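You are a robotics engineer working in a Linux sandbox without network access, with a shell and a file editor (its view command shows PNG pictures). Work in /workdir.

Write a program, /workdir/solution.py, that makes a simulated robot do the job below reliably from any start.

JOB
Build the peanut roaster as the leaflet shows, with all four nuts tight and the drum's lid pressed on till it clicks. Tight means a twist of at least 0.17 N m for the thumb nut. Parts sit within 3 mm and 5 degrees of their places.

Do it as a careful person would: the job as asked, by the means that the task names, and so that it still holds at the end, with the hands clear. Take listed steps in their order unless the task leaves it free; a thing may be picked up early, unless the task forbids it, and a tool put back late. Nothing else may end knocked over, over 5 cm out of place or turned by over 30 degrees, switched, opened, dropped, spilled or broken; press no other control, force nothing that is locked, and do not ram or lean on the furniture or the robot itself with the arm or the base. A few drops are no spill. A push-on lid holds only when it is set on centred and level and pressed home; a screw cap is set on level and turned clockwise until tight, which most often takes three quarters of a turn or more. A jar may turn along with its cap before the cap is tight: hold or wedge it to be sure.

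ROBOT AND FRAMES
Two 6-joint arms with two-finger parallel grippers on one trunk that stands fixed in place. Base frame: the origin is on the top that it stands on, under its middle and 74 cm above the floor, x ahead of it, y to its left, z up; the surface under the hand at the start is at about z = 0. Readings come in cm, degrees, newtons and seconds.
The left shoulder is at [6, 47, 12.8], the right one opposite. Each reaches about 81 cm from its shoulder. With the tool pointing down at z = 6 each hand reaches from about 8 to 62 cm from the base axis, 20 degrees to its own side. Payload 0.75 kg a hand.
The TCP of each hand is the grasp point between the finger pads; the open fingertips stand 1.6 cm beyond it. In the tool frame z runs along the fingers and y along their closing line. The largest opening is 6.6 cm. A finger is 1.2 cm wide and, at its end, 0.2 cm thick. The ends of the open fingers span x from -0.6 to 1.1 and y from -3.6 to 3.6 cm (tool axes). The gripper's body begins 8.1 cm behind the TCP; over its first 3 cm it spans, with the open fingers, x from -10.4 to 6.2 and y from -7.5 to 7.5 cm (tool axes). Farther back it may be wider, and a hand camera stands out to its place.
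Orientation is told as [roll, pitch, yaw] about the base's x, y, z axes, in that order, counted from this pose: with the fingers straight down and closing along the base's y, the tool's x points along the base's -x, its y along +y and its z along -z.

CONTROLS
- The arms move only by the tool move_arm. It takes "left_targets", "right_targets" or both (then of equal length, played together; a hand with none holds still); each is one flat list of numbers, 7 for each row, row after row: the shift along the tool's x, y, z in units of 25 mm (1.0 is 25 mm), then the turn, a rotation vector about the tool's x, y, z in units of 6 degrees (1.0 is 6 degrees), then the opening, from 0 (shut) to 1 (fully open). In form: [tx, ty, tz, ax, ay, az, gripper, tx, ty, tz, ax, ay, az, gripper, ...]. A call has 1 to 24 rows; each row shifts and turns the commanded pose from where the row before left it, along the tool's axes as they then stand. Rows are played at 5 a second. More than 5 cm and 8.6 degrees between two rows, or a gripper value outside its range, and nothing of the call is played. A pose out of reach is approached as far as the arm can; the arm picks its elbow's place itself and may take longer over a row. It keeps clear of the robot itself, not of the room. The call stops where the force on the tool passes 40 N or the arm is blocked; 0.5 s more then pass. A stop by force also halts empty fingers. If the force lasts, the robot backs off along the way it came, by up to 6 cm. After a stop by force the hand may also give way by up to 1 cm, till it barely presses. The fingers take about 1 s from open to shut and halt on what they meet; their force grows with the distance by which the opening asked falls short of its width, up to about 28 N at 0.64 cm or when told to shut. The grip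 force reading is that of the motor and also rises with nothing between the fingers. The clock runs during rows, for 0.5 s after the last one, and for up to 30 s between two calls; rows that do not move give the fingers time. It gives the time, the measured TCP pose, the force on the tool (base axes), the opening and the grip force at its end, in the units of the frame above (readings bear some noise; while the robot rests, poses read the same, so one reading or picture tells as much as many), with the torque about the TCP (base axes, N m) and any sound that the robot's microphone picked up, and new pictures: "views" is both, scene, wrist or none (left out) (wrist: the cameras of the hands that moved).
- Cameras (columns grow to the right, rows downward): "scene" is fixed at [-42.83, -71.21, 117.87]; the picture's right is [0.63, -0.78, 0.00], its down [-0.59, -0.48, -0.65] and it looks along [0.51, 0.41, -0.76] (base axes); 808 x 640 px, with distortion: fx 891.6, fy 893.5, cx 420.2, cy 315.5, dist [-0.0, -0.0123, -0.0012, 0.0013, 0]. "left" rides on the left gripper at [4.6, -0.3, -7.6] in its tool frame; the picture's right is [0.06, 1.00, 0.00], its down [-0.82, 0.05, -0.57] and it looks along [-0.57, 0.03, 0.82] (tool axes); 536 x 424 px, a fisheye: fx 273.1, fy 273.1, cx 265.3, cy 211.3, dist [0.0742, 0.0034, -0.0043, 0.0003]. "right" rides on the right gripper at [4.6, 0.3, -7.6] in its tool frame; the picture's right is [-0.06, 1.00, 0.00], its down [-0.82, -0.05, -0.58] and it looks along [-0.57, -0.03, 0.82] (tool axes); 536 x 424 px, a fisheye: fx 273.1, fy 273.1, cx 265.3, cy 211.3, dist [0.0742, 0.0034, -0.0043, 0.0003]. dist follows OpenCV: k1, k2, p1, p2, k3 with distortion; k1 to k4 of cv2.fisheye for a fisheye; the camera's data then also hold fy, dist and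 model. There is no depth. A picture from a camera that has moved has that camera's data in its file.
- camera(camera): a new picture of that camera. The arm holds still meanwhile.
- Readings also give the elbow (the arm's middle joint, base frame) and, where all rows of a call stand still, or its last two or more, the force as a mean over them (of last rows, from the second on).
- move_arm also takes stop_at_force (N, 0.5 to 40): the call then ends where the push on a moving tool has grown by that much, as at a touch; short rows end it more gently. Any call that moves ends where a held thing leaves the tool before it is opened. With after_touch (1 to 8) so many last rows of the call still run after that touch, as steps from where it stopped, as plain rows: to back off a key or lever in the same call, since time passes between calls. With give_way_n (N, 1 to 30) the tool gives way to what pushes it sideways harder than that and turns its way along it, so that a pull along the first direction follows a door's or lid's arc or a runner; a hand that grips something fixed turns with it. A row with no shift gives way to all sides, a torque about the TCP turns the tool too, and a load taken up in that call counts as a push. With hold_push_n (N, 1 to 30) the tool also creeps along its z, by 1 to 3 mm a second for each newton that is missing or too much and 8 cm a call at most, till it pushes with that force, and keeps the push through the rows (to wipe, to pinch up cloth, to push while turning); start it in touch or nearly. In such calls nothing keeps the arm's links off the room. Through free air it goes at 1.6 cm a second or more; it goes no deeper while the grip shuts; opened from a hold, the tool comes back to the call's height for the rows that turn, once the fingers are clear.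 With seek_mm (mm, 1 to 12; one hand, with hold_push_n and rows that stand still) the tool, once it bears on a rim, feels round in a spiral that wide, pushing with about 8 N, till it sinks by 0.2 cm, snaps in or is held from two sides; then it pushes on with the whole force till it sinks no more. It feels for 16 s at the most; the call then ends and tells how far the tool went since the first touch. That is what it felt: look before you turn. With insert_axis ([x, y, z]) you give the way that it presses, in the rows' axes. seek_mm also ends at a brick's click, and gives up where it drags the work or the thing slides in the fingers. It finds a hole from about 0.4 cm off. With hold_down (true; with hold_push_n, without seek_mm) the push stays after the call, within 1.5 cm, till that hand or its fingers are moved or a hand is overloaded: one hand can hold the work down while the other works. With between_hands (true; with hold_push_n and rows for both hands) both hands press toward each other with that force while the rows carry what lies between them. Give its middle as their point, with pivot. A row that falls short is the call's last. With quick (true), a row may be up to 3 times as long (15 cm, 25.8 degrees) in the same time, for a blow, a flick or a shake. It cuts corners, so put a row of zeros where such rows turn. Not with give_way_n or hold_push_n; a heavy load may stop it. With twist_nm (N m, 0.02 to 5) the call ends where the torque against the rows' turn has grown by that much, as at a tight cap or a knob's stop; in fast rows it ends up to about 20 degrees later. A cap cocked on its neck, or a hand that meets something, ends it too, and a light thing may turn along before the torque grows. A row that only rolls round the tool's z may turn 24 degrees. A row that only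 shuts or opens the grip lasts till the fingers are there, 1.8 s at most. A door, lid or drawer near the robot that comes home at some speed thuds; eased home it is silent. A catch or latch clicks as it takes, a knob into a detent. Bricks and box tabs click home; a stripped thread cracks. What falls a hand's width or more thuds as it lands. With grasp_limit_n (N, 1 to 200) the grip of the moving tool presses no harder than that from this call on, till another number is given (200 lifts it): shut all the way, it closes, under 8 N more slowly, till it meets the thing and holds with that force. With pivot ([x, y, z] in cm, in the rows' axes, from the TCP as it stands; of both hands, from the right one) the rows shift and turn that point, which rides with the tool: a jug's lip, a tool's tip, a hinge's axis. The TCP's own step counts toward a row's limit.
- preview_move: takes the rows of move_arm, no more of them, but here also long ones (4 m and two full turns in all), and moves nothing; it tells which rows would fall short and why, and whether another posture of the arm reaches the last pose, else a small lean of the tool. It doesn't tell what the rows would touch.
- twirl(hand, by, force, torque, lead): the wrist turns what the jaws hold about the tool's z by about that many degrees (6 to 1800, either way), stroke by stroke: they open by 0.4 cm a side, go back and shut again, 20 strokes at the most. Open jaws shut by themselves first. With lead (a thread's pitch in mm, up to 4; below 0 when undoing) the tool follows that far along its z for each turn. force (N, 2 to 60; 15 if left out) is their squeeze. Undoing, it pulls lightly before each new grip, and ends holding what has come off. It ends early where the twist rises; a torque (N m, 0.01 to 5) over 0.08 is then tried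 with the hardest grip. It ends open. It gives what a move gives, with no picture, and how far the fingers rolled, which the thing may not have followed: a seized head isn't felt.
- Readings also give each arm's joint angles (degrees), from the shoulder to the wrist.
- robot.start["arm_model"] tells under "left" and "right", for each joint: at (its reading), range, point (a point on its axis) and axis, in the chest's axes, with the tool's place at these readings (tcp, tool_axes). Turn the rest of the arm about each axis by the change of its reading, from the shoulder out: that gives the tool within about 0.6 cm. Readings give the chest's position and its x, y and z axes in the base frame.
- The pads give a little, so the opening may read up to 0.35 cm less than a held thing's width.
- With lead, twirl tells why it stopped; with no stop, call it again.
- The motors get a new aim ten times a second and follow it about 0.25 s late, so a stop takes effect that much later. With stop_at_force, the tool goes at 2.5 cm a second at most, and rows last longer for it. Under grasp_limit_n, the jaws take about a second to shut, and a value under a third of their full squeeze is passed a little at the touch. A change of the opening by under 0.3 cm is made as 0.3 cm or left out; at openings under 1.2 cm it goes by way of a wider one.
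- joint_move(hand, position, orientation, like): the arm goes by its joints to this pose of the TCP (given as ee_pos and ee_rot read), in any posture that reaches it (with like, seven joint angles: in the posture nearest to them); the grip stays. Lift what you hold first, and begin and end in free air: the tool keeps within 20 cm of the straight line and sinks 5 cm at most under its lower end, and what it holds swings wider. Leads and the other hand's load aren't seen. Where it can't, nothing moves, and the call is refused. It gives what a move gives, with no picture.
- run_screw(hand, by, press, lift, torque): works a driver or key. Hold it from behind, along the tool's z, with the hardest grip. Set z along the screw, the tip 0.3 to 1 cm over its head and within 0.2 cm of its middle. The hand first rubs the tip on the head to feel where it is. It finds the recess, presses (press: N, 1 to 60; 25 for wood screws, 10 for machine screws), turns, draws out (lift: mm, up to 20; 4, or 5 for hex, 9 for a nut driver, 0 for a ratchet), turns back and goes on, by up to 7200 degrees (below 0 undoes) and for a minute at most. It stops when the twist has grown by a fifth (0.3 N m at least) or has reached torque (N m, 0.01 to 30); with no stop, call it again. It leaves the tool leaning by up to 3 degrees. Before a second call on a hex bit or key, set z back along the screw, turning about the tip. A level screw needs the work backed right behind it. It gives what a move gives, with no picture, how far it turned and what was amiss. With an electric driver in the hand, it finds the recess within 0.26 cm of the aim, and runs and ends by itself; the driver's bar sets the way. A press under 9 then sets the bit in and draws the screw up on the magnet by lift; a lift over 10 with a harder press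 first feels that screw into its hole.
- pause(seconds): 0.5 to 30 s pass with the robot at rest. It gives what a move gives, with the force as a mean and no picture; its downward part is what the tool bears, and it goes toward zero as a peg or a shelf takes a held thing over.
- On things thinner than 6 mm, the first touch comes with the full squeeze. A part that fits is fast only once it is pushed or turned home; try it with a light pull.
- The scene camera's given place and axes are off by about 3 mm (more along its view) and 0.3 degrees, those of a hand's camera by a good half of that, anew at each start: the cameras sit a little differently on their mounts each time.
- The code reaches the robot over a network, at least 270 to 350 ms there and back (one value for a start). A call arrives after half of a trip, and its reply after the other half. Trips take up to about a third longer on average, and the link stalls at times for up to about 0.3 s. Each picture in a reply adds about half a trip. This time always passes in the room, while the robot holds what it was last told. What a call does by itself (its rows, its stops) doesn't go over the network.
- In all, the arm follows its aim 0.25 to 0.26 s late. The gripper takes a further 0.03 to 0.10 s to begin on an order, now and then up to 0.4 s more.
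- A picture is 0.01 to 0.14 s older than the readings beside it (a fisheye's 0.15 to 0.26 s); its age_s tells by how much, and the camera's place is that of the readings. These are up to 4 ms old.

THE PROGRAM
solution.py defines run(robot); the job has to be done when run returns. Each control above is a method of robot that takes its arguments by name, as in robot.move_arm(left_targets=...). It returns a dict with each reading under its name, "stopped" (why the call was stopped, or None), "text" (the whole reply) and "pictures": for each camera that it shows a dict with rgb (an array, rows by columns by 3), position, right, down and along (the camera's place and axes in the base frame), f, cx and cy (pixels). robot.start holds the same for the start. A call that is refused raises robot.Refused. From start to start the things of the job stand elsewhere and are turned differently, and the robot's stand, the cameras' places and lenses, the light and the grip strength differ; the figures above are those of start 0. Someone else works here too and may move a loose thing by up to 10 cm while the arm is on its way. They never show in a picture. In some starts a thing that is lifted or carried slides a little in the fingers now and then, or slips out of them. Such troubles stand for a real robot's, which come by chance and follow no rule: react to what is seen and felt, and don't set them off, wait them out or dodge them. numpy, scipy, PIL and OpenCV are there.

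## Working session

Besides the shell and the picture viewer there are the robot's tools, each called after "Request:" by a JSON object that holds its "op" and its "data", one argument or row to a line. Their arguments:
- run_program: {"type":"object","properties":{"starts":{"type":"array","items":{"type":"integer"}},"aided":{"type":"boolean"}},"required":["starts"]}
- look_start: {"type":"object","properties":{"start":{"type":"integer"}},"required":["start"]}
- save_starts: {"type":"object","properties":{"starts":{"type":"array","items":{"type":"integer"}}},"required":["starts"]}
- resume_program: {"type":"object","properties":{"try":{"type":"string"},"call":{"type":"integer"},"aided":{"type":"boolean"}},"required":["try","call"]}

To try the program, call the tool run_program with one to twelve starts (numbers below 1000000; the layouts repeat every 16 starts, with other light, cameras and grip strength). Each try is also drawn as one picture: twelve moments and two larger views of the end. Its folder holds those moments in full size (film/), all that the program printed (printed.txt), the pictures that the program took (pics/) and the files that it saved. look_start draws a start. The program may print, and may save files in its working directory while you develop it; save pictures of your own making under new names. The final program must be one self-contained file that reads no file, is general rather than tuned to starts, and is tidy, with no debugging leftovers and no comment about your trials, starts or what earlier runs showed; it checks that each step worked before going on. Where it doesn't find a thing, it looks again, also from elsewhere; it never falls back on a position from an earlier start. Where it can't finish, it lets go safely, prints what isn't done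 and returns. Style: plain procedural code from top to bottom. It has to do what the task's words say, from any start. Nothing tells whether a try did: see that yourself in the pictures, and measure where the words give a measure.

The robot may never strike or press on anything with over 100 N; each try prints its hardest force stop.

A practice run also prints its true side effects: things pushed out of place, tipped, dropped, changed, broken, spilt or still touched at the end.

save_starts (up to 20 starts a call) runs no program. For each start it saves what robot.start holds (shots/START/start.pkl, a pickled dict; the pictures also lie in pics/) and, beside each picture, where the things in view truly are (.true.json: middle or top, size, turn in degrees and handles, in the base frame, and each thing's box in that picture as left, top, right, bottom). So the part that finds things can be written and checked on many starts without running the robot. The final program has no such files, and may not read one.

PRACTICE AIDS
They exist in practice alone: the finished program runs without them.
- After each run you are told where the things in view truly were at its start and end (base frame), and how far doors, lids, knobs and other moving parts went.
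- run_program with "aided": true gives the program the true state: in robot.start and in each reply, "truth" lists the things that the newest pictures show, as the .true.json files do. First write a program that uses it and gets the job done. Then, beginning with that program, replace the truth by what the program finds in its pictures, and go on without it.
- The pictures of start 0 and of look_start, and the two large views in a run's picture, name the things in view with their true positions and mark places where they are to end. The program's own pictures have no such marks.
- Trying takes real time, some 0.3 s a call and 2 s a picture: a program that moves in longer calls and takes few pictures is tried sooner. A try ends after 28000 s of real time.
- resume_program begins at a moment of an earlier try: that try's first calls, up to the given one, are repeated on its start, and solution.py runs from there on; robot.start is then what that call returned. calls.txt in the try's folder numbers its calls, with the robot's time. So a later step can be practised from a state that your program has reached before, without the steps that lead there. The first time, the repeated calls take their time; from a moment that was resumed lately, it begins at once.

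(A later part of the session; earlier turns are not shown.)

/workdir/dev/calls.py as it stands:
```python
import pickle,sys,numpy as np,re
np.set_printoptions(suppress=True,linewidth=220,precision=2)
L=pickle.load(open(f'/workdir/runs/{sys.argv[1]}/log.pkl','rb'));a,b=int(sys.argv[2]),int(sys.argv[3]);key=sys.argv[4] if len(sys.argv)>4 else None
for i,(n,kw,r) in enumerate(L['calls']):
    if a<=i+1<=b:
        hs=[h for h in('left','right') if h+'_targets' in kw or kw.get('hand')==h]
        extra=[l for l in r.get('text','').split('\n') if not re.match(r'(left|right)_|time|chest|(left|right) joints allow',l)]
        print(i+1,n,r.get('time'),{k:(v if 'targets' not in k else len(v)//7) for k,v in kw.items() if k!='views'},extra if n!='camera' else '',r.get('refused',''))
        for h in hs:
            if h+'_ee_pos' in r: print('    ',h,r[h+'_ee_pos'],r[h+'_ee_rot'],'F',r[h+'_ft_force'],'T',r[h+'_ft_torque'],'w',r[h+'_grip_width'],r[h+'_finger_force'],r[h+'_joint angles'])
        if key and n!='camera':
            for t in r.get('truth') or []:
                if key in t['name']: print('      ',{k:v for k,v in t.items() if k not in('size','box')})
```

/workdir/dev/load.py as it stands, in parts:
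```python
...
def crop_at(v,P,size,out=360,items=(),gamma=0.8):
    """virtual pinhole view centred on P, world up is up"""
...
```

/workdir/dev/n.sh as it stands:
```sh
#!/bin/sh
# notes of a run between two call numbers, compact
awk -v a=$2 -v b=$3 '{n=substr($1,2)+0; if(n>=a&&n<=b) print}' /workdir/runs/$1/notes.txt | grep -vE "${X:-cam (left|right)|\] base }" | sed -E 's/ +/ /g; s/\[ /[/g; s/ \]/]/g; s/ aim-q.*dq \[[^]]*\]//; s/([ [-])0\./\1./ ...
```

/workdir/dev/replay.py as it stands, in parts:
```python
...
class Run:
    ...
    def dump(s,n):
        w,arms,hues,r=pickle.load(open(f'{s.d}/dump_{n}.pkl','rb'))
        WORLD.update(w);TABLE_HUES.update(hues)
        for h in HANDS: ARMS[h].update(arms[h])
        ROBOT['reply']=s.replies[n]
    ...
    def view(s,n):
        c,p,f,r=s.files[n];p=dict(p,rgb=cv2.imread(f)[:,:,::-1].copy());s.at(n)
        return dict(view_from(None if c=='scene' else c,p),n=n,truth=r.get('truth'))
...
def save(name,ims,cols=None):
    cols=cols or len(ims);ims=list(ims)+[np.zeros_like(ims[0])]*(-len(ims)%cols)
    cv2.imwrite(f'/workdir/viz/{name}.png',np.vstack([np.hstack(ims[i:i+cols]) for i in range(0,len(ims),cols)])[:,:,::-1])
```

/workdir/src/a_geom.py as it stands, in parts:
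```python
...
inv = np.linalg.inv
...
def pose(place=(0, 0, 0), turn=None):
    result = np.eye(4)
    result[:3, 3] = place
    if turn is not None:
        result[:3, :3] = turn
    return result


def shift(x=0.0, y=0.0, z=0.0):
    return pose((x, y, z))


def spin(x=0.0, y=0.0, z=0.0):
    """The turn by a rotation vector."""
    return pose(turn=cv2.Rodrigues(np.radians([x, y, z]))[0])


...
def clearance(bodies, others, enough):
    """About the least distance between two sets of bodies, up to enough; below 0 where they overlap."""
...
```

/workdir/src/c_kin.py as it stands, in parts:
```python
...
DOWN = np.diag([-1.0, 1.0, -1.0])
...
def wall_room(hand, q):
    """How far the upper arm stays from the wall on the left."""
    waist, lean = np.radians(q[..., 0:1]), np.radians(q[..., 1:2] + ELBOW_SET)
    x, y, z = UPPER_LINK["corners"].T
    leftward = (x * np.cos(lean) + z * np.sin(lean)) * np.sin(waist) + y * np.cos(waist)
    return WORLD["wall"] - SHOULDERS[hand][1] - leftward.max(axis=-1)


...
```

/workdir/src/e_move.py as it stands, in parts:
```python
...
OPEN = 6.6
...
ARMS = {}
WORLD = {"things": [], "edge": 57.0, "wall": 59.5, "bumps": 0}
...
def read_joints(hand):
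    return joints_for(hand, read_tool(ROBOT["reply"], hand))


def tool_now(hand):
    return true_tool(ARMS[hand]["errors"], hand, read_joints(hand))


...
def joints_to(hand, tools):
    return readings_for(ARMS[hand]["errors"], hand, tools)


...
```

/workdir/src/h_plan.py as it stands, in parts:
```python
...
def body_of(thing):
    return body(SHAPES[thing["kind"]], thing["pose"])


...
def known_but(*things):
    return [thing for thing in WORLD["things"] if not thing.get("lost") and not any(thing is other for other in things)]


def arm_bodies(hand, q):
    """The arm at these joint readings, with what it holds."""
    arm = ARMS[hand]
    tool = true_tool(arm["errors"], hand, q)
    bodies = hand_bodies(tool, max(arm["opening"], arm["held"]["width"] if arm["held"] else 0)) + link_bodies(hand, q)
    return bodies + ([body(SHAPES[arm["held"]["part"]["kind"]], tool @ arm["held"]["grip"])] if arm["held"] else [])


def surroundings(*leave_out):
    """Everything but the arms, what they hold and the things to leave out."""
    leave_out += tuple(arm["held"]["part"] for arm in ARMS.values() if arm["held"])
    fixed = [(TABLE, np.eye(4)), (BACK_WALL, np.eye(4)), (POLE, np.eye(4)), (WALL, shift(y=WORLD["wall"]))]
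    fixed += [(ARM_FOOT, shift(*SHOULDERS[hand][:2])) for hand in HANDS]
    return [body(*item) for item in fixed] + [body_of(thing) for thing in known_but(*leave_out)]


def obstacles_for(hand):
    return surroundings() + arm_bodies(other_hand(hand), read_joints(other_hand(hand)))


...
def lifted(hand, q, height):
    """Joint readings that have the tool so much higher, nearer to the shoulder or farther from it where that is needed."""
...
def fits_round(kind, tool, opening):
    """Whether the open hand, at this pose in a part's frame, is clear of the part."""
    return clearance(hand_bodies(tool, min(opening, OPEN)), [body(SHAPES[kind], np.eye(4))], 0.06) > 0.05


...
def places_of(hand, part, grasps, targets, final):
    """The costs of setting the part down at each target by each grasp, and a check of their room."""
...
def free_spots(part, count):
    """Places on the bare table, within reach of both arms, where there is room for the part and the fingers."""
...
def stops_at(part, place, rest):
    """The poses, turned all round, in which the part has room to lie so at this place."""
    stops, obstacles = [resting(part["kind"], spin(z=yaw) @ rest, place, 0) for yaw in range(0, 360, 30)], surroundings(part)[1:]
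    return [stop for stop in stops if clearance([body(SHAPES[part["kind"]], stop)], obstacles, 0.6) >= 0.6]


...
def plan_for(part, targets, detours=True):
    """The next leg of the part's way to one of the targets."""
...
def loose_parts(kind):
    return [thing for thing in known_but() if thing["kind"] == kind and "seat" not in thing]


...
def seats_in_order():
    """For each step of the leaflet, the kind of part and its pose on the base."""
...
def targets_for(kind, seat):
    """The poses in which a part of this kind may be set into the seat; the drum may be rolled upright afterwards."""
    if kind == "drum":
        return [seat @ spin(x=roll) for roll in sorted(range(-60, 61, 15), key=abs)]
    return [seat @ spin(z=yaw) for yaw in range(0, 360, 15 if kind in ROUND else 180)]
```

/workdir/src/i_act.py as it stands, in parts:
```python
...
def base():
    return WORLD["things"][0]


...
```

```bash
cd /workdir && dev/n.sh 020_start1 108 160 | head -32; python dev/calls.py 020_start1 113 116 | cut -c1-200
cat > /tmp/a.py <<'EOF'
exec(open('/workdir/dev/replay.py').read())
R=Run('020_start1');R.dump(118)
ims=[]
for n in (110,114,128,131):
    n=min(k for k in R.files if k>=n);v=R.view(n);ims.append(crop_at(v,np.array([20.0,-30.8,1.2]),14,450));cv2.putText(ims[-1],str(n),(5,20),0,0.6,(255,255,0),2)
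save('a',ims,4)
EOF
python /tmp/a.py
```

```text
[108 190s] CHECKPOINT ('done', 'bar')
[108 190s] PICK bar right [20.17 -30.18 1.37] 8.21 handover w 2.00
[111 201s] look bar merit .90 .53 moved [.06 .01 -. -.23 .05 -1.55]
[114 205s] look bar merit .97 .59 moved [-.01 . .03 .23 -.06 .64]
[114 205s] reach bar [-.01 -.2 -.09 .4 -.32 .07] [-1.0, .1, 2.6]
[116 206s] STOPPED move_arm stopped in row 1 (right hand): the force on the tool passed its limit at 49 N (the readings are from a
[116 208s] shut bar 2.52 .00
[118 211s] TROUBLE the bar was not where it had been seen
[126 221s] FOUND bar .93 [19.95 -30.61 1.39] tilt 98.73 true [-.4 -.1 .] tilt 96
[126 221s] PICK bar right [19.95 -30.61 1.39] 12.25 handover w 2.00
[128 230s] look bar merit .90 .53 moved [.02 . .04 -.16 .18 -1.36]
[131 234s] look bar merit .99 .61 moved [-.02 .03 .05 .15 -.1 .47]
[131 234s] reach bar [.08 .03 -.02 .2 -.63 -.15] [-2.0, 1.6, 5.1]
[133 236s] STOPPED move_arm stopped in row 1 (right hand): the force on the tool passed its limit at 50 N (the readings are from a
[133 237s] shut bar 2.59 .00
[135 240s] TROUBLE the bar was not where it had been seen
[143 250s] FOUND bar .93 [19.49 -31.16 1.3] tilt 98.27 true [-.3 -.1 .1] tilt 96
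[143 250s] PICK bar right [19.49 -31.16 1.3] 16.24 handover w 2.00
[146 262s] look bar merit .88 .51 moved [-.09 .11 .02 .81 .81 -.89]
[149 267s] look bar merit .74 .39 moved [-.04 .06 .01 -.38 -.36 -.68]
[149 267s] reach bar [.05 .06 -.13 .22 -.48 .46] [.2, -.7, 2.5]
[151 270s] shut bar 1.96 23.80
[155 280s] held bar .79 464 grip change [.26 .05 .24 -.26 -1.52 .47] [.59]
[157 284s] look bar merit 1.10 .81 moved [.31 -.23 -.61 .38 -.34 .45]
[160 289s] look bar merit 1.20 .85 moved [.13 .05 .23 .36 .16 -.04]
[160 289s] reach bar [.1 -.13 .08 .53 -.25 -.06] [-1.8, 3.7, .1]
113 move_arm 204.6 {'right_targets': 4} [] 
     right [16.82, -29.01, 1.46] [-8.5, 35.1, 135.6] F [-1.0, 0.1, 2.6] T [-0.13, -0.02, -0.06] w 4.2 0.0 [88.5, 2.3, 0.0, 143.9, -37.3, 58.9, -23.0]
114 camera None {'camera': 'right'}  
115 move_arm 206.4 {'right_targets': 1} [] 
     right [16.79, -29.01, 1.35] [-8.3, 35.9, 136.8] F [-6.0, -2.6, 25.7] T [-0.48, 0.38, -0.13] w 4.23 1.4 [89.2, 2.9, 0.0, 144.0, -37.9, 59.0, -22.9]
116 move_arm 207.7 {'right_targets': 1} ['stops so far: 1, the hardest at 49 N', 'stopped in row 1 (right hand): the force on the tool passed its limit at 49 N (the readings are from after the stop); 
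     right [16.38, -29.55, 1.2] [-7.0, 36.9, 137.5] F [1.0, 1.9, 1.0] T [0.07, -0.02, 0.1] w 2.52 0.0 [90.1, 3.3, 0.0, 144.4, -37.1, 59.9, -22.8]
```

View /workdir/viz/a.png

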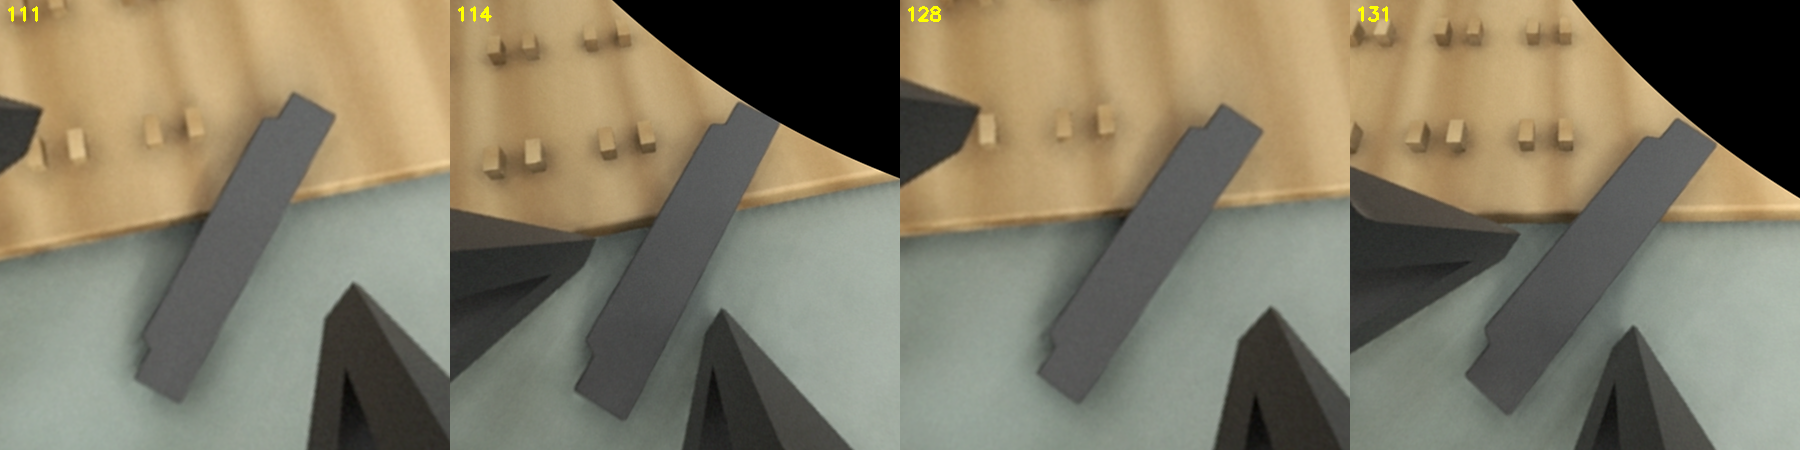

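```bash
cd /workdir && dev/n.sh 020_start3 701 722 | head; dev/n.sh 020_start3 903 922 | head -12;  dev/n.sh 020_start3 1001 1044 | head -24; python dev/calls.py 020_start3 1026 1029 | cut -c1-330
```

```text
[701 1364s] CHECKPOINT ('done', 'nut')
[701 1364s] PICK nut left [26.16 11.38 .44] 11.52 stopover w 2.40
[703 1373s] look nut merit .83 .49 moved [.06 -.01 .04 -2.03 .75 .31]
[706 1377s] look nut merit .39 .23 moved [-.28 .19 -.27 .14 -.06 -.04]
[707 1379s] TROUBLE the nut was not where it had been seen
[721 1402s] FOUND nut .70 [26.72 11. 1.1] tilt 90.04 true [.3 -.3 -.] tilt 90
[721 1402s] PICK nut left [19.53 18.14 -.11] 6.53 stopover w 2.40
[903 1786s] CHECKPOINT ('done', 'nut')
[903 1786s] PICK nut left [18.52 38.59 .01] 7.82 stopover w 2.40
[905 1798s] look nut merit .83 .53 moved [.06 .09 .02 -.49 -.7 -.05]
[908 1802s] look nut merit .74 .42 moved [. .01 .02 .11 -.52 -.09]
[908 1802s] reach nut [-.24 -.08 -.05 .39 .53 -.02] [.0, .0, 2.5]
[911 1805s] look nut merit .74 .42 moved [.01 -. .01 .31 -.34 -.11]
[911 1805s] reach nut [.04 -.03 .02 .59 -.02 -.18] [.0, 1.3, 2.2]
[912 1807s] shut nut 2.16 20.70
[916 1816s] held nut .59 252 grip change [-.28 .03 .43 -.01 -11.58 -.] [.4]
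[916 1816s] TROUBLE the nut has slid in the fingers
[918 1820s] held nut .59 214 grip change [-. . -.03 -.01 -1.71 -.] [.38]
[921 1826s] PICK nut left [16. 4. .] .99 final w 2.40
[1001 1994s] NUT HEIGHT 7.11 .55
[1002 1997s] CHECKPOINT ('done', 'nut')
[1002 1997s] DRAG nut
[1004 2009s] look nut merit .64 .37 moved [-.04 .02 .01 .61 .78 .03]
[1022 2044s] FOUND nut .75 [22.9 10.92 1.09] tilt 92.08 true [.2 -.1 -.] tilt 90
[1022 2044s] DRAG nut
[1025 2065s] look nut merit .82 .53 moved [-.06 -. -.02 -1.9 .21 .]
[1028 2069s] STOPPED move_arm stopped in row 22 (left hand): the force on the tool passed its limit at 40 N (the readings are from
[1044 2100s] FOUND nut .72 [21.68 10.34 1.1] tilt 91.58 true [.2 -.1 -.] tilt 90
[1044 2100s] PICK nut left [21.68 10.34 1.1] 14.81 stopover w 2.40
[1044 2100s] TROUBLE no free way for the left arm
[1044 2100s] PICK nut left [21.68 10.34 1.1] 18.81 stopover w 2.40
[1044 2100s] TROUBLE no free way for the left arm
[1044 2100s] PICK nut left [21.68 10.34 1.1] 22.81 stopover w 2.40
[1044 2100s] TROUBLE no free way for the left arm
[1044 2100s] PICK nut left [21.68 10.34 1.1] 26.81 stopover w 2.40
[1044 2100s] TROUBLE no free way for the left arm
[1044 2100s] PICK nut left [21.68 10.34 1.1] 30.81 stopover w 2.40
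[1044 2100s] TROUBLE no free way for the left arm
[1044 2100s] PICK nut left [21.68 10.34 1.1] 34.81 stopover w 2.40
[1044 2100s] TROUBLE no free way for the left arm
[1044 2100s] PICK nut left [21.68 10.34 1.1] 38.81 stopover w 2.40
[1044 2100s] TROUBLE no free way for the left arm
[1044 2100s] PICK nut left [21.68 10.34 1.1] 42.81 stopover w 2.40
1026 move_arm 2067.3 {'left_targets': 1} [] 
     left [22.86, 10.85, 10.11] [1.0, 2.3, -90.8] F [-0.6, -0.6, 2.2] T [0.08, 0.04, 0.05] w 0.0 16.7 [66.0, 12.8, 0.0, 98.1, -2.1, 70.9, -24.1]
1027 move_arm 2069.0 {'left_targets': 4} [] 
     left [22.76, 10.84, 6.44] [-0.9, 1.5, -90.6] F [0.5, 0.0, 1.5] T [0.12, -0.01, 0.0] w 0.0 16.9 [65.1, 15.6, 0.0, 101.6, 0.1, 64.6, -25.6]
1028 move_arm 2074.1 {'left_targets': 22} ['stops so far: 1, the hardest at 40 N', 'stopped in row 22 (left hand): the force on the tool passed its limit at 40 N (the readings are from after the stop); the commanded pose is now the measured one'] 
     left [21.82, 8.75, 2.46] [-1.4, 3.7, -88.1] F [1.5, -3.9, -0.9] T [-0.11, -0.06, 0.01] w 0.0 16.3 [67.5, 23.0, 0.0, 98.6, 0.1, 62.4, -20.6]
1029 move_arm 2075.9 {'left_targets': 5} ['stops so far: 1, the hardest at 40 N'] 
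     left [21.76, 8.67, 9.48] [-1.0, 2.3, -87.8] F [-0.3, -1.2, -2.2] T [-0.09, -0.04, 0.06] w 0.0 16.6 [67.6, 16.4, 0.0, 94.0, 0.2, 72.2, -20.4]
```

```bash
cd /workdir && cat > /tmp/a.py <<'EOF'
exec(open('/workdir/dev/replay.py').read())
R=Run('020_start3');R.dump(1044)
part=loose_parts('nut')[0];print(part['pose'],base()['pose'][:3,3])
seat=seats_in_order()[14][1]
plan=plan_for(part,targets_for('nut',base()['pose']@seat));hand=plan['hand']
tool=shift(*2*plan['way in'])@part['pose']@plan['grasp']['frame'];print(plan['cost'],tool,plan['way in'],plan['opening'])
low=joints_to(hand,tool);ARMS[hand]['opening']=OPEN
for h in (4.5,7,10,13):
    q=lifted(hand,low,h);print(q,clearance(arm_bodies(hand,q),surroundings(),3),clearance(arm_bodies(hand,q),obstacles_for(hand),3))
print('now',read_joints(hand),clearance(arm_bodies(hand,read_joints(hand)),obstacles_for(hand),3),read_joints('right'))
q=read_joints(hand)
for t in known_but(): 
    c=clearance(arm_bodies(hand,q),[body_of(t)],3)
    if c<3: print(t['kind'],c)
print(tool_now(hand))
R=Run('020_start1');R.dump(743)
held=ARMS['right']['held'];part=held['part'];print(held['grip'],free_spots(part,3))
turns = [pose(turn=DOWN) @ spin(y=lean) @ held["grip"] for lean in (0, -30, 30)]
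stops = [stop for place in free_spots(part, 3) for turn in turns for stop in stops_at(part, place, turn)]
print(len(stops));g=dict(held,frame=inv(held['grip']))
c,room=places_of('right',part,[g],stops,False);print(c[:,0][:12],[room(i,0)[0] for i in range(12)]);print(fits_round('nut',g['frame'],3.8),g['frame'])
EOF
python /tmp/a.py
```

```text
[[ 0.08 -0.03 -1.   21.68]
 [-1.   -0.   -0.08 10.34]
 [ 0.    1.   -0.03  1.1 ]
 [ 0.    0.    0.    1.  ]] [28.53 -4.53 -0.08]
10.813432297273568 [[ 0.75  0.08  0.66 19.75]
 [ 0.06 -1.    0.05 10.19]
 [ 0.66  0.   -0.75  3.67]
 [ 0.    0.    0.    1.  ]] [0. 0. 1.] 4.6
[-88.86  14.98 110.76  47.6   68.34  62.98] 0.25669989286215955 0.25669989286215955
[-88.88  12.41 108.94  46.34  71.39  66.37] 0.2566998928621569 0.2566998928621569
[-88.91   9.75 106.26  45.09  75.19  70.33] 0.2566998928621578 0.2566998928621578
[-88.94   7.58 103.02  44.13  79.11  74.18] 0.25669989286216044 0.25669989286216044
now [-81.76  -1.22 112.76  14.9   64.33 -63.55] 3 [ 10.23 -14.86 104.9    0.1   90.25   0.63]
[[-0.89  0.4   0.23 15.07]
 [ 0.39  0.92 -0.09 12.48]
 [-0.25  0.01 -0.97 12.83]
 [ 0.    0.    0.    1.  ]]
[[ 0.26 -0.97  0.02  0.36]
 [-0.97 -0.26 -0.04  0.14]
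 [ 0.04 -0.01 -1.    1.06]
 [ 0.    0.    0.    1.  ]] [(np.float64(14.5), np.float64(4.0), np.float64(0.0)), (np.float64(13.0), np.float64(-0.5), np.float64(0.0)), (np.float64(11.5), np.float64(-5.0), np.float64(0.0))]
108
[0.09 0.05 0.03 0.03 0.05 0.08 0.14 0.22 0.62 1.07 0.24 0.15] [inf, inf, inf, inf, inf, inf, inf, inf, inf, inf, inf, inf]
True [[ 0.26 -0.97  0.04 -0.  ]
 [-0.97 -0.26 -0.01  0.4 ]
 [ 0.02 -0.04 -1.    1.06]
 [ 0.    0.    0.    1.  ]]
```

```bash
cd /workdir && cat src/c_kin.py | sed -n '1,88p'; cat > /tmp/a.py <<'EOF'
exec(open('/workdir/dev/replay.py').read())
R=Run('020_start3');R.dump(1044)
q=np.array([-88.94,7.58,103.02,44.13,79.11,74.18]);ARMS['left']['opening']=OPEN
for i,b in enumerate(arm_bodies('left',q)):
    for j,o in enumerate(surroundings()):
        c=clearance([b],[o],2)
        if c<2: print(i,j,c)
print(WORLD['wall'],wall_room('left',q))
EOF
python /tmp/a.py; grep -n "def link_bodies" -A12 src/*.py; grep -n "def wall_room" -A14 src/*.py | head -30
```

```text
# ---------------------------------------------------------------- the arms
# Joint angles are: waist, shoulder, elbow, forearm roll, wrist pitch, wrist roll, with the signs of the right arm.

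HANDS = ("left", "right")
SHOULDERS = {"left": np.array([6.0, 47.0, 12.8]), "right": np.array([6.0, -47.0, 12.8])}
UPPER_ARM, FOREARM, HAND, ELBOW_SET = 30.585, 30.0, 19.97, 11.23
JOINT_LOW = np.array([-170.0, -70.0, 26.0, -170.0, 12.0, -170.0])
JOINT_HIGH = np.array([170.0, 67.0, 160.0, 170.0, 122.0, 170.0])
DOWN = np.diag([-1.0, 1.0, -1.0])


def joint_frames(hand, q):
    """The frame after each joint, and last that of the tool."""
    frames = [pose(SHOULDERS[hand]) @ spin(z=q[0])]
    for link in (spin(y=q[1] + ELBOW_SET), shift(z=UPPER_ARM) @ spin(y=q[2] - ELBOW_SET), spin(z=q[3]),
                 shift(z=FOREARM) @ spin(y=q[4]), spin(z=q[5]), shift(z=HAND)):
        frames.append(frames[-1] @ link)
    return frames


def tool_at(hand, q):
    return joint_frames(hand, q)[-1]


def joints_for(hand, tools):
    """The joint angles for one tool pose or many; the elbow reads straight where a pose is out of reach."""
    wrist = tools[..., :3, 3] - HAND * tools[..., :3, 2] - SHOULDERS[hand]
    x, y, z = wrist[..., 0], wrist[..., 1], wrist[..., 2]
    waist = np.arctan2(y, x)
    bend = np.arccos(np.clip((x * x + y * y + z * z - UPPER_ARM ** 2 - FOREARM ** 2) / (2 * UPPER_ARM * FOREARM), -1, 1))
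    lean = np.arctan2(np.hypot(x, y), z) - np.arctan2(FOREARM * np.sin(bend), UPPER_ARM + FOREARM * np.cos(bend))
    forearm = Rotation.from_euler("ZY", np.stack([waist, lean + bend], axis=-1)).as_matrix()
    rest = np.swapaxes(forearm, -1, -2) @ tools[..., :3, :3]
    angles = [waist, lean, bend, np.arctan2(rest[..., 1, 2], rest[..., 0, 2]),
              np.arccos(np.clip(rest[..., 2, 2], -1, 1)), np.arctan2(rest[..., 2, 1], -rest[..., 2, 0])]
    return np.degrees(np.stack(angles, axis=-1)) + [0, -ELBOW_SET, ELBOW_SET, 0, 0, 0]


def wall_room(hand, q):
    """How far the upper arm stays from the wall on the left."""
    waist, lean = np.radians(q[..., 0:1]), np.radians(q[..., 1:2] + ELBOW_SET)
    x, y, z = UPPER_LINK["corners"].T
    leftward = (x * np.cos(lean) + z * np.sin(lean)) * np.sin(waist) + y * np.cos(waist)
    return WORLD["wall"] - SHOULDERS[hand][1] - leftward.max(axis=-1)


def within_reach(hand, q):
    return np.all((q > JOINT_LOW) & (q < JOINT_HIGH), axis=-1) & (wall_room(hand, q) > 0.3)


def read_tool(reply, hand):
    return pose(reply[hand + "_ee_pos"], Rotation.from_euler("xyz", reply[hand + "_ee_rot"], degrees=True).as_matrix() @ DOWN)


def camera_pose(picture):
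    u, _, vt = np.linalg.svd(np.c_[picture["right"], picture["down"], picture["along"]])
    return pose(picture["position"], u @ vt)


def arm_errors(hand, numbers):
    """An arm's errors from 18 numbers: those of its six readings, of its footing and of its gripper's seat."""
    return {"numbers": numbers, "readings": numbers[:6], "gripper": step_pose(numbers[12:]),
            "footing": shift(*SHOULDERS[hand]) @ step_pose(numbers[6:12]) @ shift(*-SHOULDERS[hand])}


def true_tool(errors, hand, q):
    """Where the tool truly is at the joint readings q."""
    return errors["footing"] @ tool_at(hand, q + errors["readings"]) @ errors["gripper"]


def readings_for(errors, hand, tools):
    """The joint readings at which the tool truly has these poses."""
    return joints_for(hand, inv(errors["footing"]) @ tools @ inv(errors["gripper"])) - errors["readings"]


def finger_frames(tool, opening):
    return [(FINGERS[side], tool @ shift(y=side * opening / 2)) for side in (-1, 1)]


def hand_bodies(tool, opening):
    return [body(*finger) for finger in finger_frames(tool, opening)] + [body(PALM, tool)]


def link_bodies(hand, q):
    frames = joint_frames(hand, q)
    return [body(UPPER_LINK, frames[1]), body(FORE_LINK, frames[3])]
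2 2 0.25453728600835124
60.0 8.593111073040369
src/c_kin.py:86:def link_bodies(hand, q):
src/c_kin.py-87-    frames = joint_frames(hand, q)
src/c_kin.py-88-    return [body(UPPER_LINK, frames[1]), body(FORE_LINK, frames[3])]
src/c_kin.py:41:def wall_room(hand, q):
src/c_kin.py-42-    """How far the upper arm stays from the wall on the left."""
src/c_kin.py-43-    waist, lean = np.radians(q[..., 0:1]), np.radians(q[..., 1:2] + ELBOW_SET)
src/c_kin.py-44-    x, y, z = UPPER_LINK["corners"].T
src/c_kin.py-45-    leftward = (x * np.cos(lean) + z * np.sin(lean)) * np.sin(waist) + y * np.cos(waist)
src/c_kin.py-46-    return WORLD["wall"] - SHOULDERS[hand][1] - leftward.max(axis=-1)
src/c_kin.py-47-
src/c_kin.py-48-
src/c_kin.py-49-def within_reach(hand, q):
src/c_kin.py-50-    return np.all((q > JOINT_LOW) & (q < JOINT_HIGH), axis=-1) & (wall_room(hand, q) > 0.3)
src/c_kin.py-51-
src/c_kin.py-52-
src/c_kin.py-53-def read_tool(reply, hand):
src/c_kin.py-54-    return pose(reply[hand + "_ee_pos"], Rotation.from_euler("xyz", reply[hand + "_ee_rot"], degrees=True).as_matrix() @ DOWN)
src/c_kin.py-55-
```

```bash
cd /workdir && grep -hE '\] (s[0-9]\.|t[0-9])|NUT H' runs/020_start3/notes.txt | sed -E 's/ +/ /g; s/\[ /[/g; s/([ [-])0\./\1./g; s/\[\(\[.*//; s/ \[\] *$//' | awk 'NR<=24 || NR>=60' | cut -c1-100 | head -60; grep -A3 -B8 'NUT HEIGHT 6.90' runs/020_start2/notes.txt | cut -c1-120
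```

```text
[575 1059s] NUT HEIGHT 7.13 .19
[602 1112s] NUT HEIGHT 7.49 .59
[624 1177s] NUT HEIGHT 7.53 .60
[652 1276s] s7.60 [1.84 -.17] 7.79 lead 1.42 Tz .13 w 1.95 .00
[684 1341s] NUT HEIGHT 6.96 .62
[690 1350s] s7.03 [.37 -.14] 7.46 lead .18 Tz .01 w 3.30 .10
[692 1354s] t0,-25 [.03 .03] 7.45 lead 1.05 Tz .13 w 2.31 21.00
[694 1356s] t0,-3 [-.01 .01] 7.45 lead 1.74 Tz .23 w 2.16 20.90
[695 1358s] t0,1 [-.01 .01] 7.45 lead 1.98 Tz .30 w 2.16 21.10
[696 1359s] t0,5 [-.02 .01] 7.45 lead 2.22 Tz .34 w 2.16 20.60
[700 1362s] NUT HEIGHT 6.91 .61
[793 1614s] s7.69 [.27 .05] 7.68 lead .13 Tz .00 w 2.18 7.50 [(7.2, -165.0)] 
[869 1724s] NUT HEIGHT 7.16 .57
[879 1755s] s7.23 [-.44 .12] 7.55 lead 1.28 Tz .15 w 2.21 4.20 [(7.0, 34.0)] 
[881 1760s] t0,-25 [-.3 .17] 7.43 lead 1.14 Tz .11 w 2.16 20.80 [(7.0, 35.0)] 
[882 1761s] t0,-18 [-.3 .19] 7.43 lead 1.24 Tz .16 w 2.16 20.90 [(7.0, 31.0)] 
[883 1762s] t0,-11 [-.28 .2 ] 7.43 lead 1.53 Tz .21 w 2.13 21.00 [(7.0, 29.0)] 
[884 1763s] t0,-7 [-.28 .21] 7.43 lead 1.54 Tz .23 w 2.16 20.90 [(7.0, 27.0)] 
[885 1764s] t0,-3 [-.34 .22] 7.42 lead 1.68 Tz .20 w 2.16 21.50 [(7.0, 26.0)] 
[886 1765s] t0,1 [-.37 .23] 7.42 lead 1.87 Tz .26 w 2.16 20.50 [(7.0, 25.0)] 
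[887 1766s] t0,5 [-.42 .21] 7.41 lead 1.44 Tz .20 w 2.11 21.30 [(7.0, 25.0)] 
[888 1767s] t0,9 [-.5 .21] 7.42 lead 1.68 Tz .14 w 2.08 21.40 [(7.0, 25.0)] 
[889 1768s] t0,16 [-.61 .17] 7.43 lead 1.11 Tz .13 w 1.98 21.00 [(7.0, 25.0)] 
[890 1769s] t0,23 [-.7 .14] 7.41 lead 1.77 Tz .22 w 1.90 20.60 [(7.0, 25.0)] 
[687 1202s]   cam right 0.60 4623 [-0.02 -0.01 -0.08  0.12 -0.12 -0.07]
[687 1202s] RESULT nut 0.61 381 [ 0.04  0.01 -0.13 -0.63 -0.72  0.01]
[692 1211s] look nut merit 0.87 0.55 moved [-0.04 -0.06  0.03 -0.38 -0.19 -0.08]
[692 1211s] reach nut [-0.06 -0.01 -0.06 -0.43 -0.38 -0.39] [1.3, 1.3, 1.4]
[709 1274s] s7.59 [ 1.96 -0.12] 7.86 lead 1.05 Tz 0.16 w 1.98 0.20 [] [([30.1, 2.2], -94.0)] []
[714 1280s] base 0.38 [ 0.55 -0.19 -0.99]
[714 1280s]   cam left 0.48 1502 [ 0.07 -0.03 -0.03  0.08  0.11 -0.17]
[714 1280s]   cam right 0.27 4335 [ 0.1  -0.02  0.1  -0.23  0.03 -0.29]
[714 1280s] NUT HEIGHT 6.90 0.10
[714 1280s] TROUBLE the nut is not on its stud
[721 1291s] FOUND nut 0.93 [34.73 -7.18  7.46] tilt 1.89 
[721 1291s] PICK nut right [34.73 -7.18  7.46] 0.63 final w 2.40
```

```bash
cd /workdir && cat dev/sub.py && cp -r src /tmp/src_ctx7 && grep -hE '\] base ' runs/020_start*/notes.txt | awk '{print $4}' | sort -n | awk '{a[NR]=$1} END{print NR; for(i=1;i<=24;i++) printf "%s ",a[i]; print ""; print a[int(NR*0.1)],a[int(NR*0.5)],a[NR]}'; cat dev/plan.py; cat dev/mock.py | head -60
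```

```text
def sub(f,a,b,n=1):
    f='/workdir/src/'+[x for x in __import__('os').listdir('/workdir/src') if x[0]==f][0] if len(f)==1 else f
    s=open(f).read();assert s.count(a)>=1,(f,a);open(f,'w').write(s.replace(a,b) if n==0 else s.replace(a,b,n))
392
0.29 0.29 0.32 0.33 0.34 0.38 0.46 0.47 0.48 0.48 0.48 0.48 0.49 0.49 0.49 0.49 0.49 0.50 0.50 0.51 0.51 0.51 0.51 0.52 
0.53 0.58 0.71
exec(open('/workdir/dev/load.py').read())
t0=time.time()
for f in('f_survey','g_find','h_plan'): exec(open(f'/workdir/src/{f}.py').read())
def desc(p,frame):
    if p['cost']==np.inf: return 'NONE'
    h=p['hand'];t=frame@p['grasp']['frame'];s='%s c%.1f w%.1f o%.1f lean%.0f'%(h[0],p['cost'],p['grasp']['width'],p['opening'] or 0,angle_between(t[:3,2],-UP))
    if 'meeting' in p: return s+' HANDOVER z%.0f'%p['meeting'][2,3]
    t=p['target']@p['grasp']['frame'];return s+'>%.0f'%angle_between(t[:3,2],-UP)+('' if p['final'] else ' STOP')+(' tilt%.0f'%angle_between(p['target'][:3,2],UP) if p['target'][2,2]<.99 else '')
def chain(part,T,p=None,legs=5):
    s='';kind=part['kind']
    for leg in range(legs):
        p=plan_for(part,T) if leg or p is None else p;s+=desc(p,part['pose'])+'; '
        for h in HANDS: ARMS[h]['held']=None
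        if p['cost']==np.inf or p.get('final'): break
        if 'meeting' in p: part['pose']=p['meeting'];ARMS[other_hand(p['hand'])]['held']=dict(p['taken'],part=part,grip=inv(p['taken']['frame']),failures=0)
        else:
            up,rests=STOPOVERS[kind];t=p['target']
            part['pose']=resting(kind,spin(z=heading(t[:3,0])),apply(t,SHAPES[kind]['middle']),0) if t[2,2]>rests[up-1][2,2]-.01 else t
    for h in HANDS: ARMS[h]['held']=None
    return s,bool(p.get('final'))
def setup(st):
    for t in world(st): pass
    B,V=calibrated(st);W=world(st);WORLD["things"]=W;[t.update(pose=squared(t["kind"],t["pose"])) for t in W];WORLD['wall']=60 if st in(0,3,11) else 65;W[0]['seat']=np.eye(4);return B
if __name__=='__main__' and 'LIB' not in globals():
  print('load',time.time()-t0,{k:len(v) for k,v in GRASPS.items()})
  for st in map(int,sys.argv[1:]):
    B=setup(st);out=[]
    for kind,seat in seats_in_order():
        T=targets_for(kind,B@seat);t0=time.time()
        part,p=easiest(kind,T);part=part or loose_parts(kind)[0];s=kind+'%s: '%('' if part['pose'][2,2]>.99 else '<%d'%angle_between(part['pose'][:3,2],UP))+chain(part,T,p)[0]
        part['pose']=T[0];part['seat']=seat
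        if time.time()-t0>10: s+='%.0fs'%(time.time()-t0)
        out.append(s)
    print(st,'\n  '.join(out) if os.environ.get('V') else ' | '.join(o for o in out if 'NONE' in o or o[-1]=='s' or o.count(';')>2 or 'HAND' in o or 'tilt' in o or '<' in o),flush=True)
"""Runs solution.py on an ideal robot with stubbed vision, to catch slips in the code: mock.py <start with cached survey>"""
import sys,pickle,os,time,traceback,numpy as np
st=int(sys.argv[1]);os.makedirs('/tmp/mock',exist_ok=True);os.chdir('/tmp/mock')
if os.path.exists('notes.txt'): os.remove('notes.txt')
G={};exec(compile(open('/workdir/solution.py').read(),'solution.py','exec'),G);globals().update({k:v for k,v in G.items() if k[:2]!='__'})
start=pickle.load(open(f'/workdir/shots/{st}/start.pkl','rb'))
class Mock:
    class Refused(Exception): pass
    def __init__(s):
        s.start=start;s.T={h:read_tool(start,h) for h in HANDS};s.w={h:6.6 for h in HANDS};s.t=0
    def reply(s,dt):
        s.t+=dt;r=dict(start,time=s.t,stopped=None,text='chest axes',pictures={},truth=[])
        for h in HANDS:
            q=joints_for(h,s.T[h]);q=q+droop(h,q,ARMS[h]['way']);T=tool_at(h,q)
            r[h+'_ee_pos']=T[:3,3].tolist();r[h+'_ee_rot']=Rotation.from_matrix(T[:3,:3]@DOWN).as_euler('xyz',degrees=True).tolist();r[h+'_grip_width']=s.w[h]
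        f=sys._getframe()
        while f:
            if f.f_code.co_name=='press_lid' and f.f_locals.get('depth',0)>1: r['text']+='\nheard: snap'
            if f.f_code.co_name=='screw_down' and f.f_locals.get('turned',0)>0 and 'twist' in f.f_locals:
                for h in HANDS: r[h+'_ft_torque']=[0,0,.4]
                f.f_locals['nut']['pose']=base()['pose']@shift(*f.f_locals['nut']['seat'][:2,3],7)
            f=f.f_back
        s.last=r;return r
    def move_arm(s,**k):
        for h in HANDS:
            if h+'_targets' in k:
                rows=np.array(k[h+'_targets']).reshape(-1,7);assert 1<=len(rows)<=24
                for row in rows:
                    d=row[:6]*ROW_UNITS
                    assert norm(d[:3])<=5 and (norm(d[3:])<=8.6 or (norm(d[:5])<1e-6 and abs(d[5])<=24)) and 0<=row[6]<=1,row
                    s.T[h]=s.T[h]@step_pose(d);w=row[6]*6.6
                    if w<0.1:
                        f=sys._getframe()
                        while f and 'grasp' not in f.f_locals: f=f.f_back
                        w=(ARMS[h]['held']['width'] if ARMS[h]['held'] else f.f_locals['grasp'].get('width',2.4) if f else 2.4)-0.05
                    s.w[h]=w
        return s.reply(len(rows)/5+.8)
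    def joint_move(s,hand,position,orientation,like=None):
        s.T[hand]=pose(position,Rotation.from_euler('xyz',orientation,degrees=True).as_matrix()@DOWN);return s.reply(1)
    def pause(s,seconds): return s.reply(seconds)
    def twirl(s,**k): return s.reply(10)
    def camera(s,camera):
        p=dict(start['pictures'][camera])
        if camera!='scene':
            C=read_tool(s.last,camera)@ARMS[camera]['told mount'];p.update(position=C[:3,3],right=C[:3,0],down=C[:3,1],along=C[:3,2])
        return {'pictures':{camera:p}}
real_fit=G['fit_shape']
def fake_fit(views,shape,frame,doubt,blockers=(),spreads=(1,),prior=None,axes=np.eye(3)):
    r=real_fit(views,shape,frame,doubt,blockers,(1,),prior,axes);return dict(r,pose=frame if prior is None else prior,score=0.75)
G['fit_shape']=fake_fit;G['slide_jointly']=lambda views,maps,shape,frame,*a,**k:(0.5,frame);G['colour_fit']=lambda *a:0.8
G['checkpoint']=lambda tag:None
if len(sys.argv)>2: exec(open(sys.argv[2]).read())
G['run'](Mock())
```

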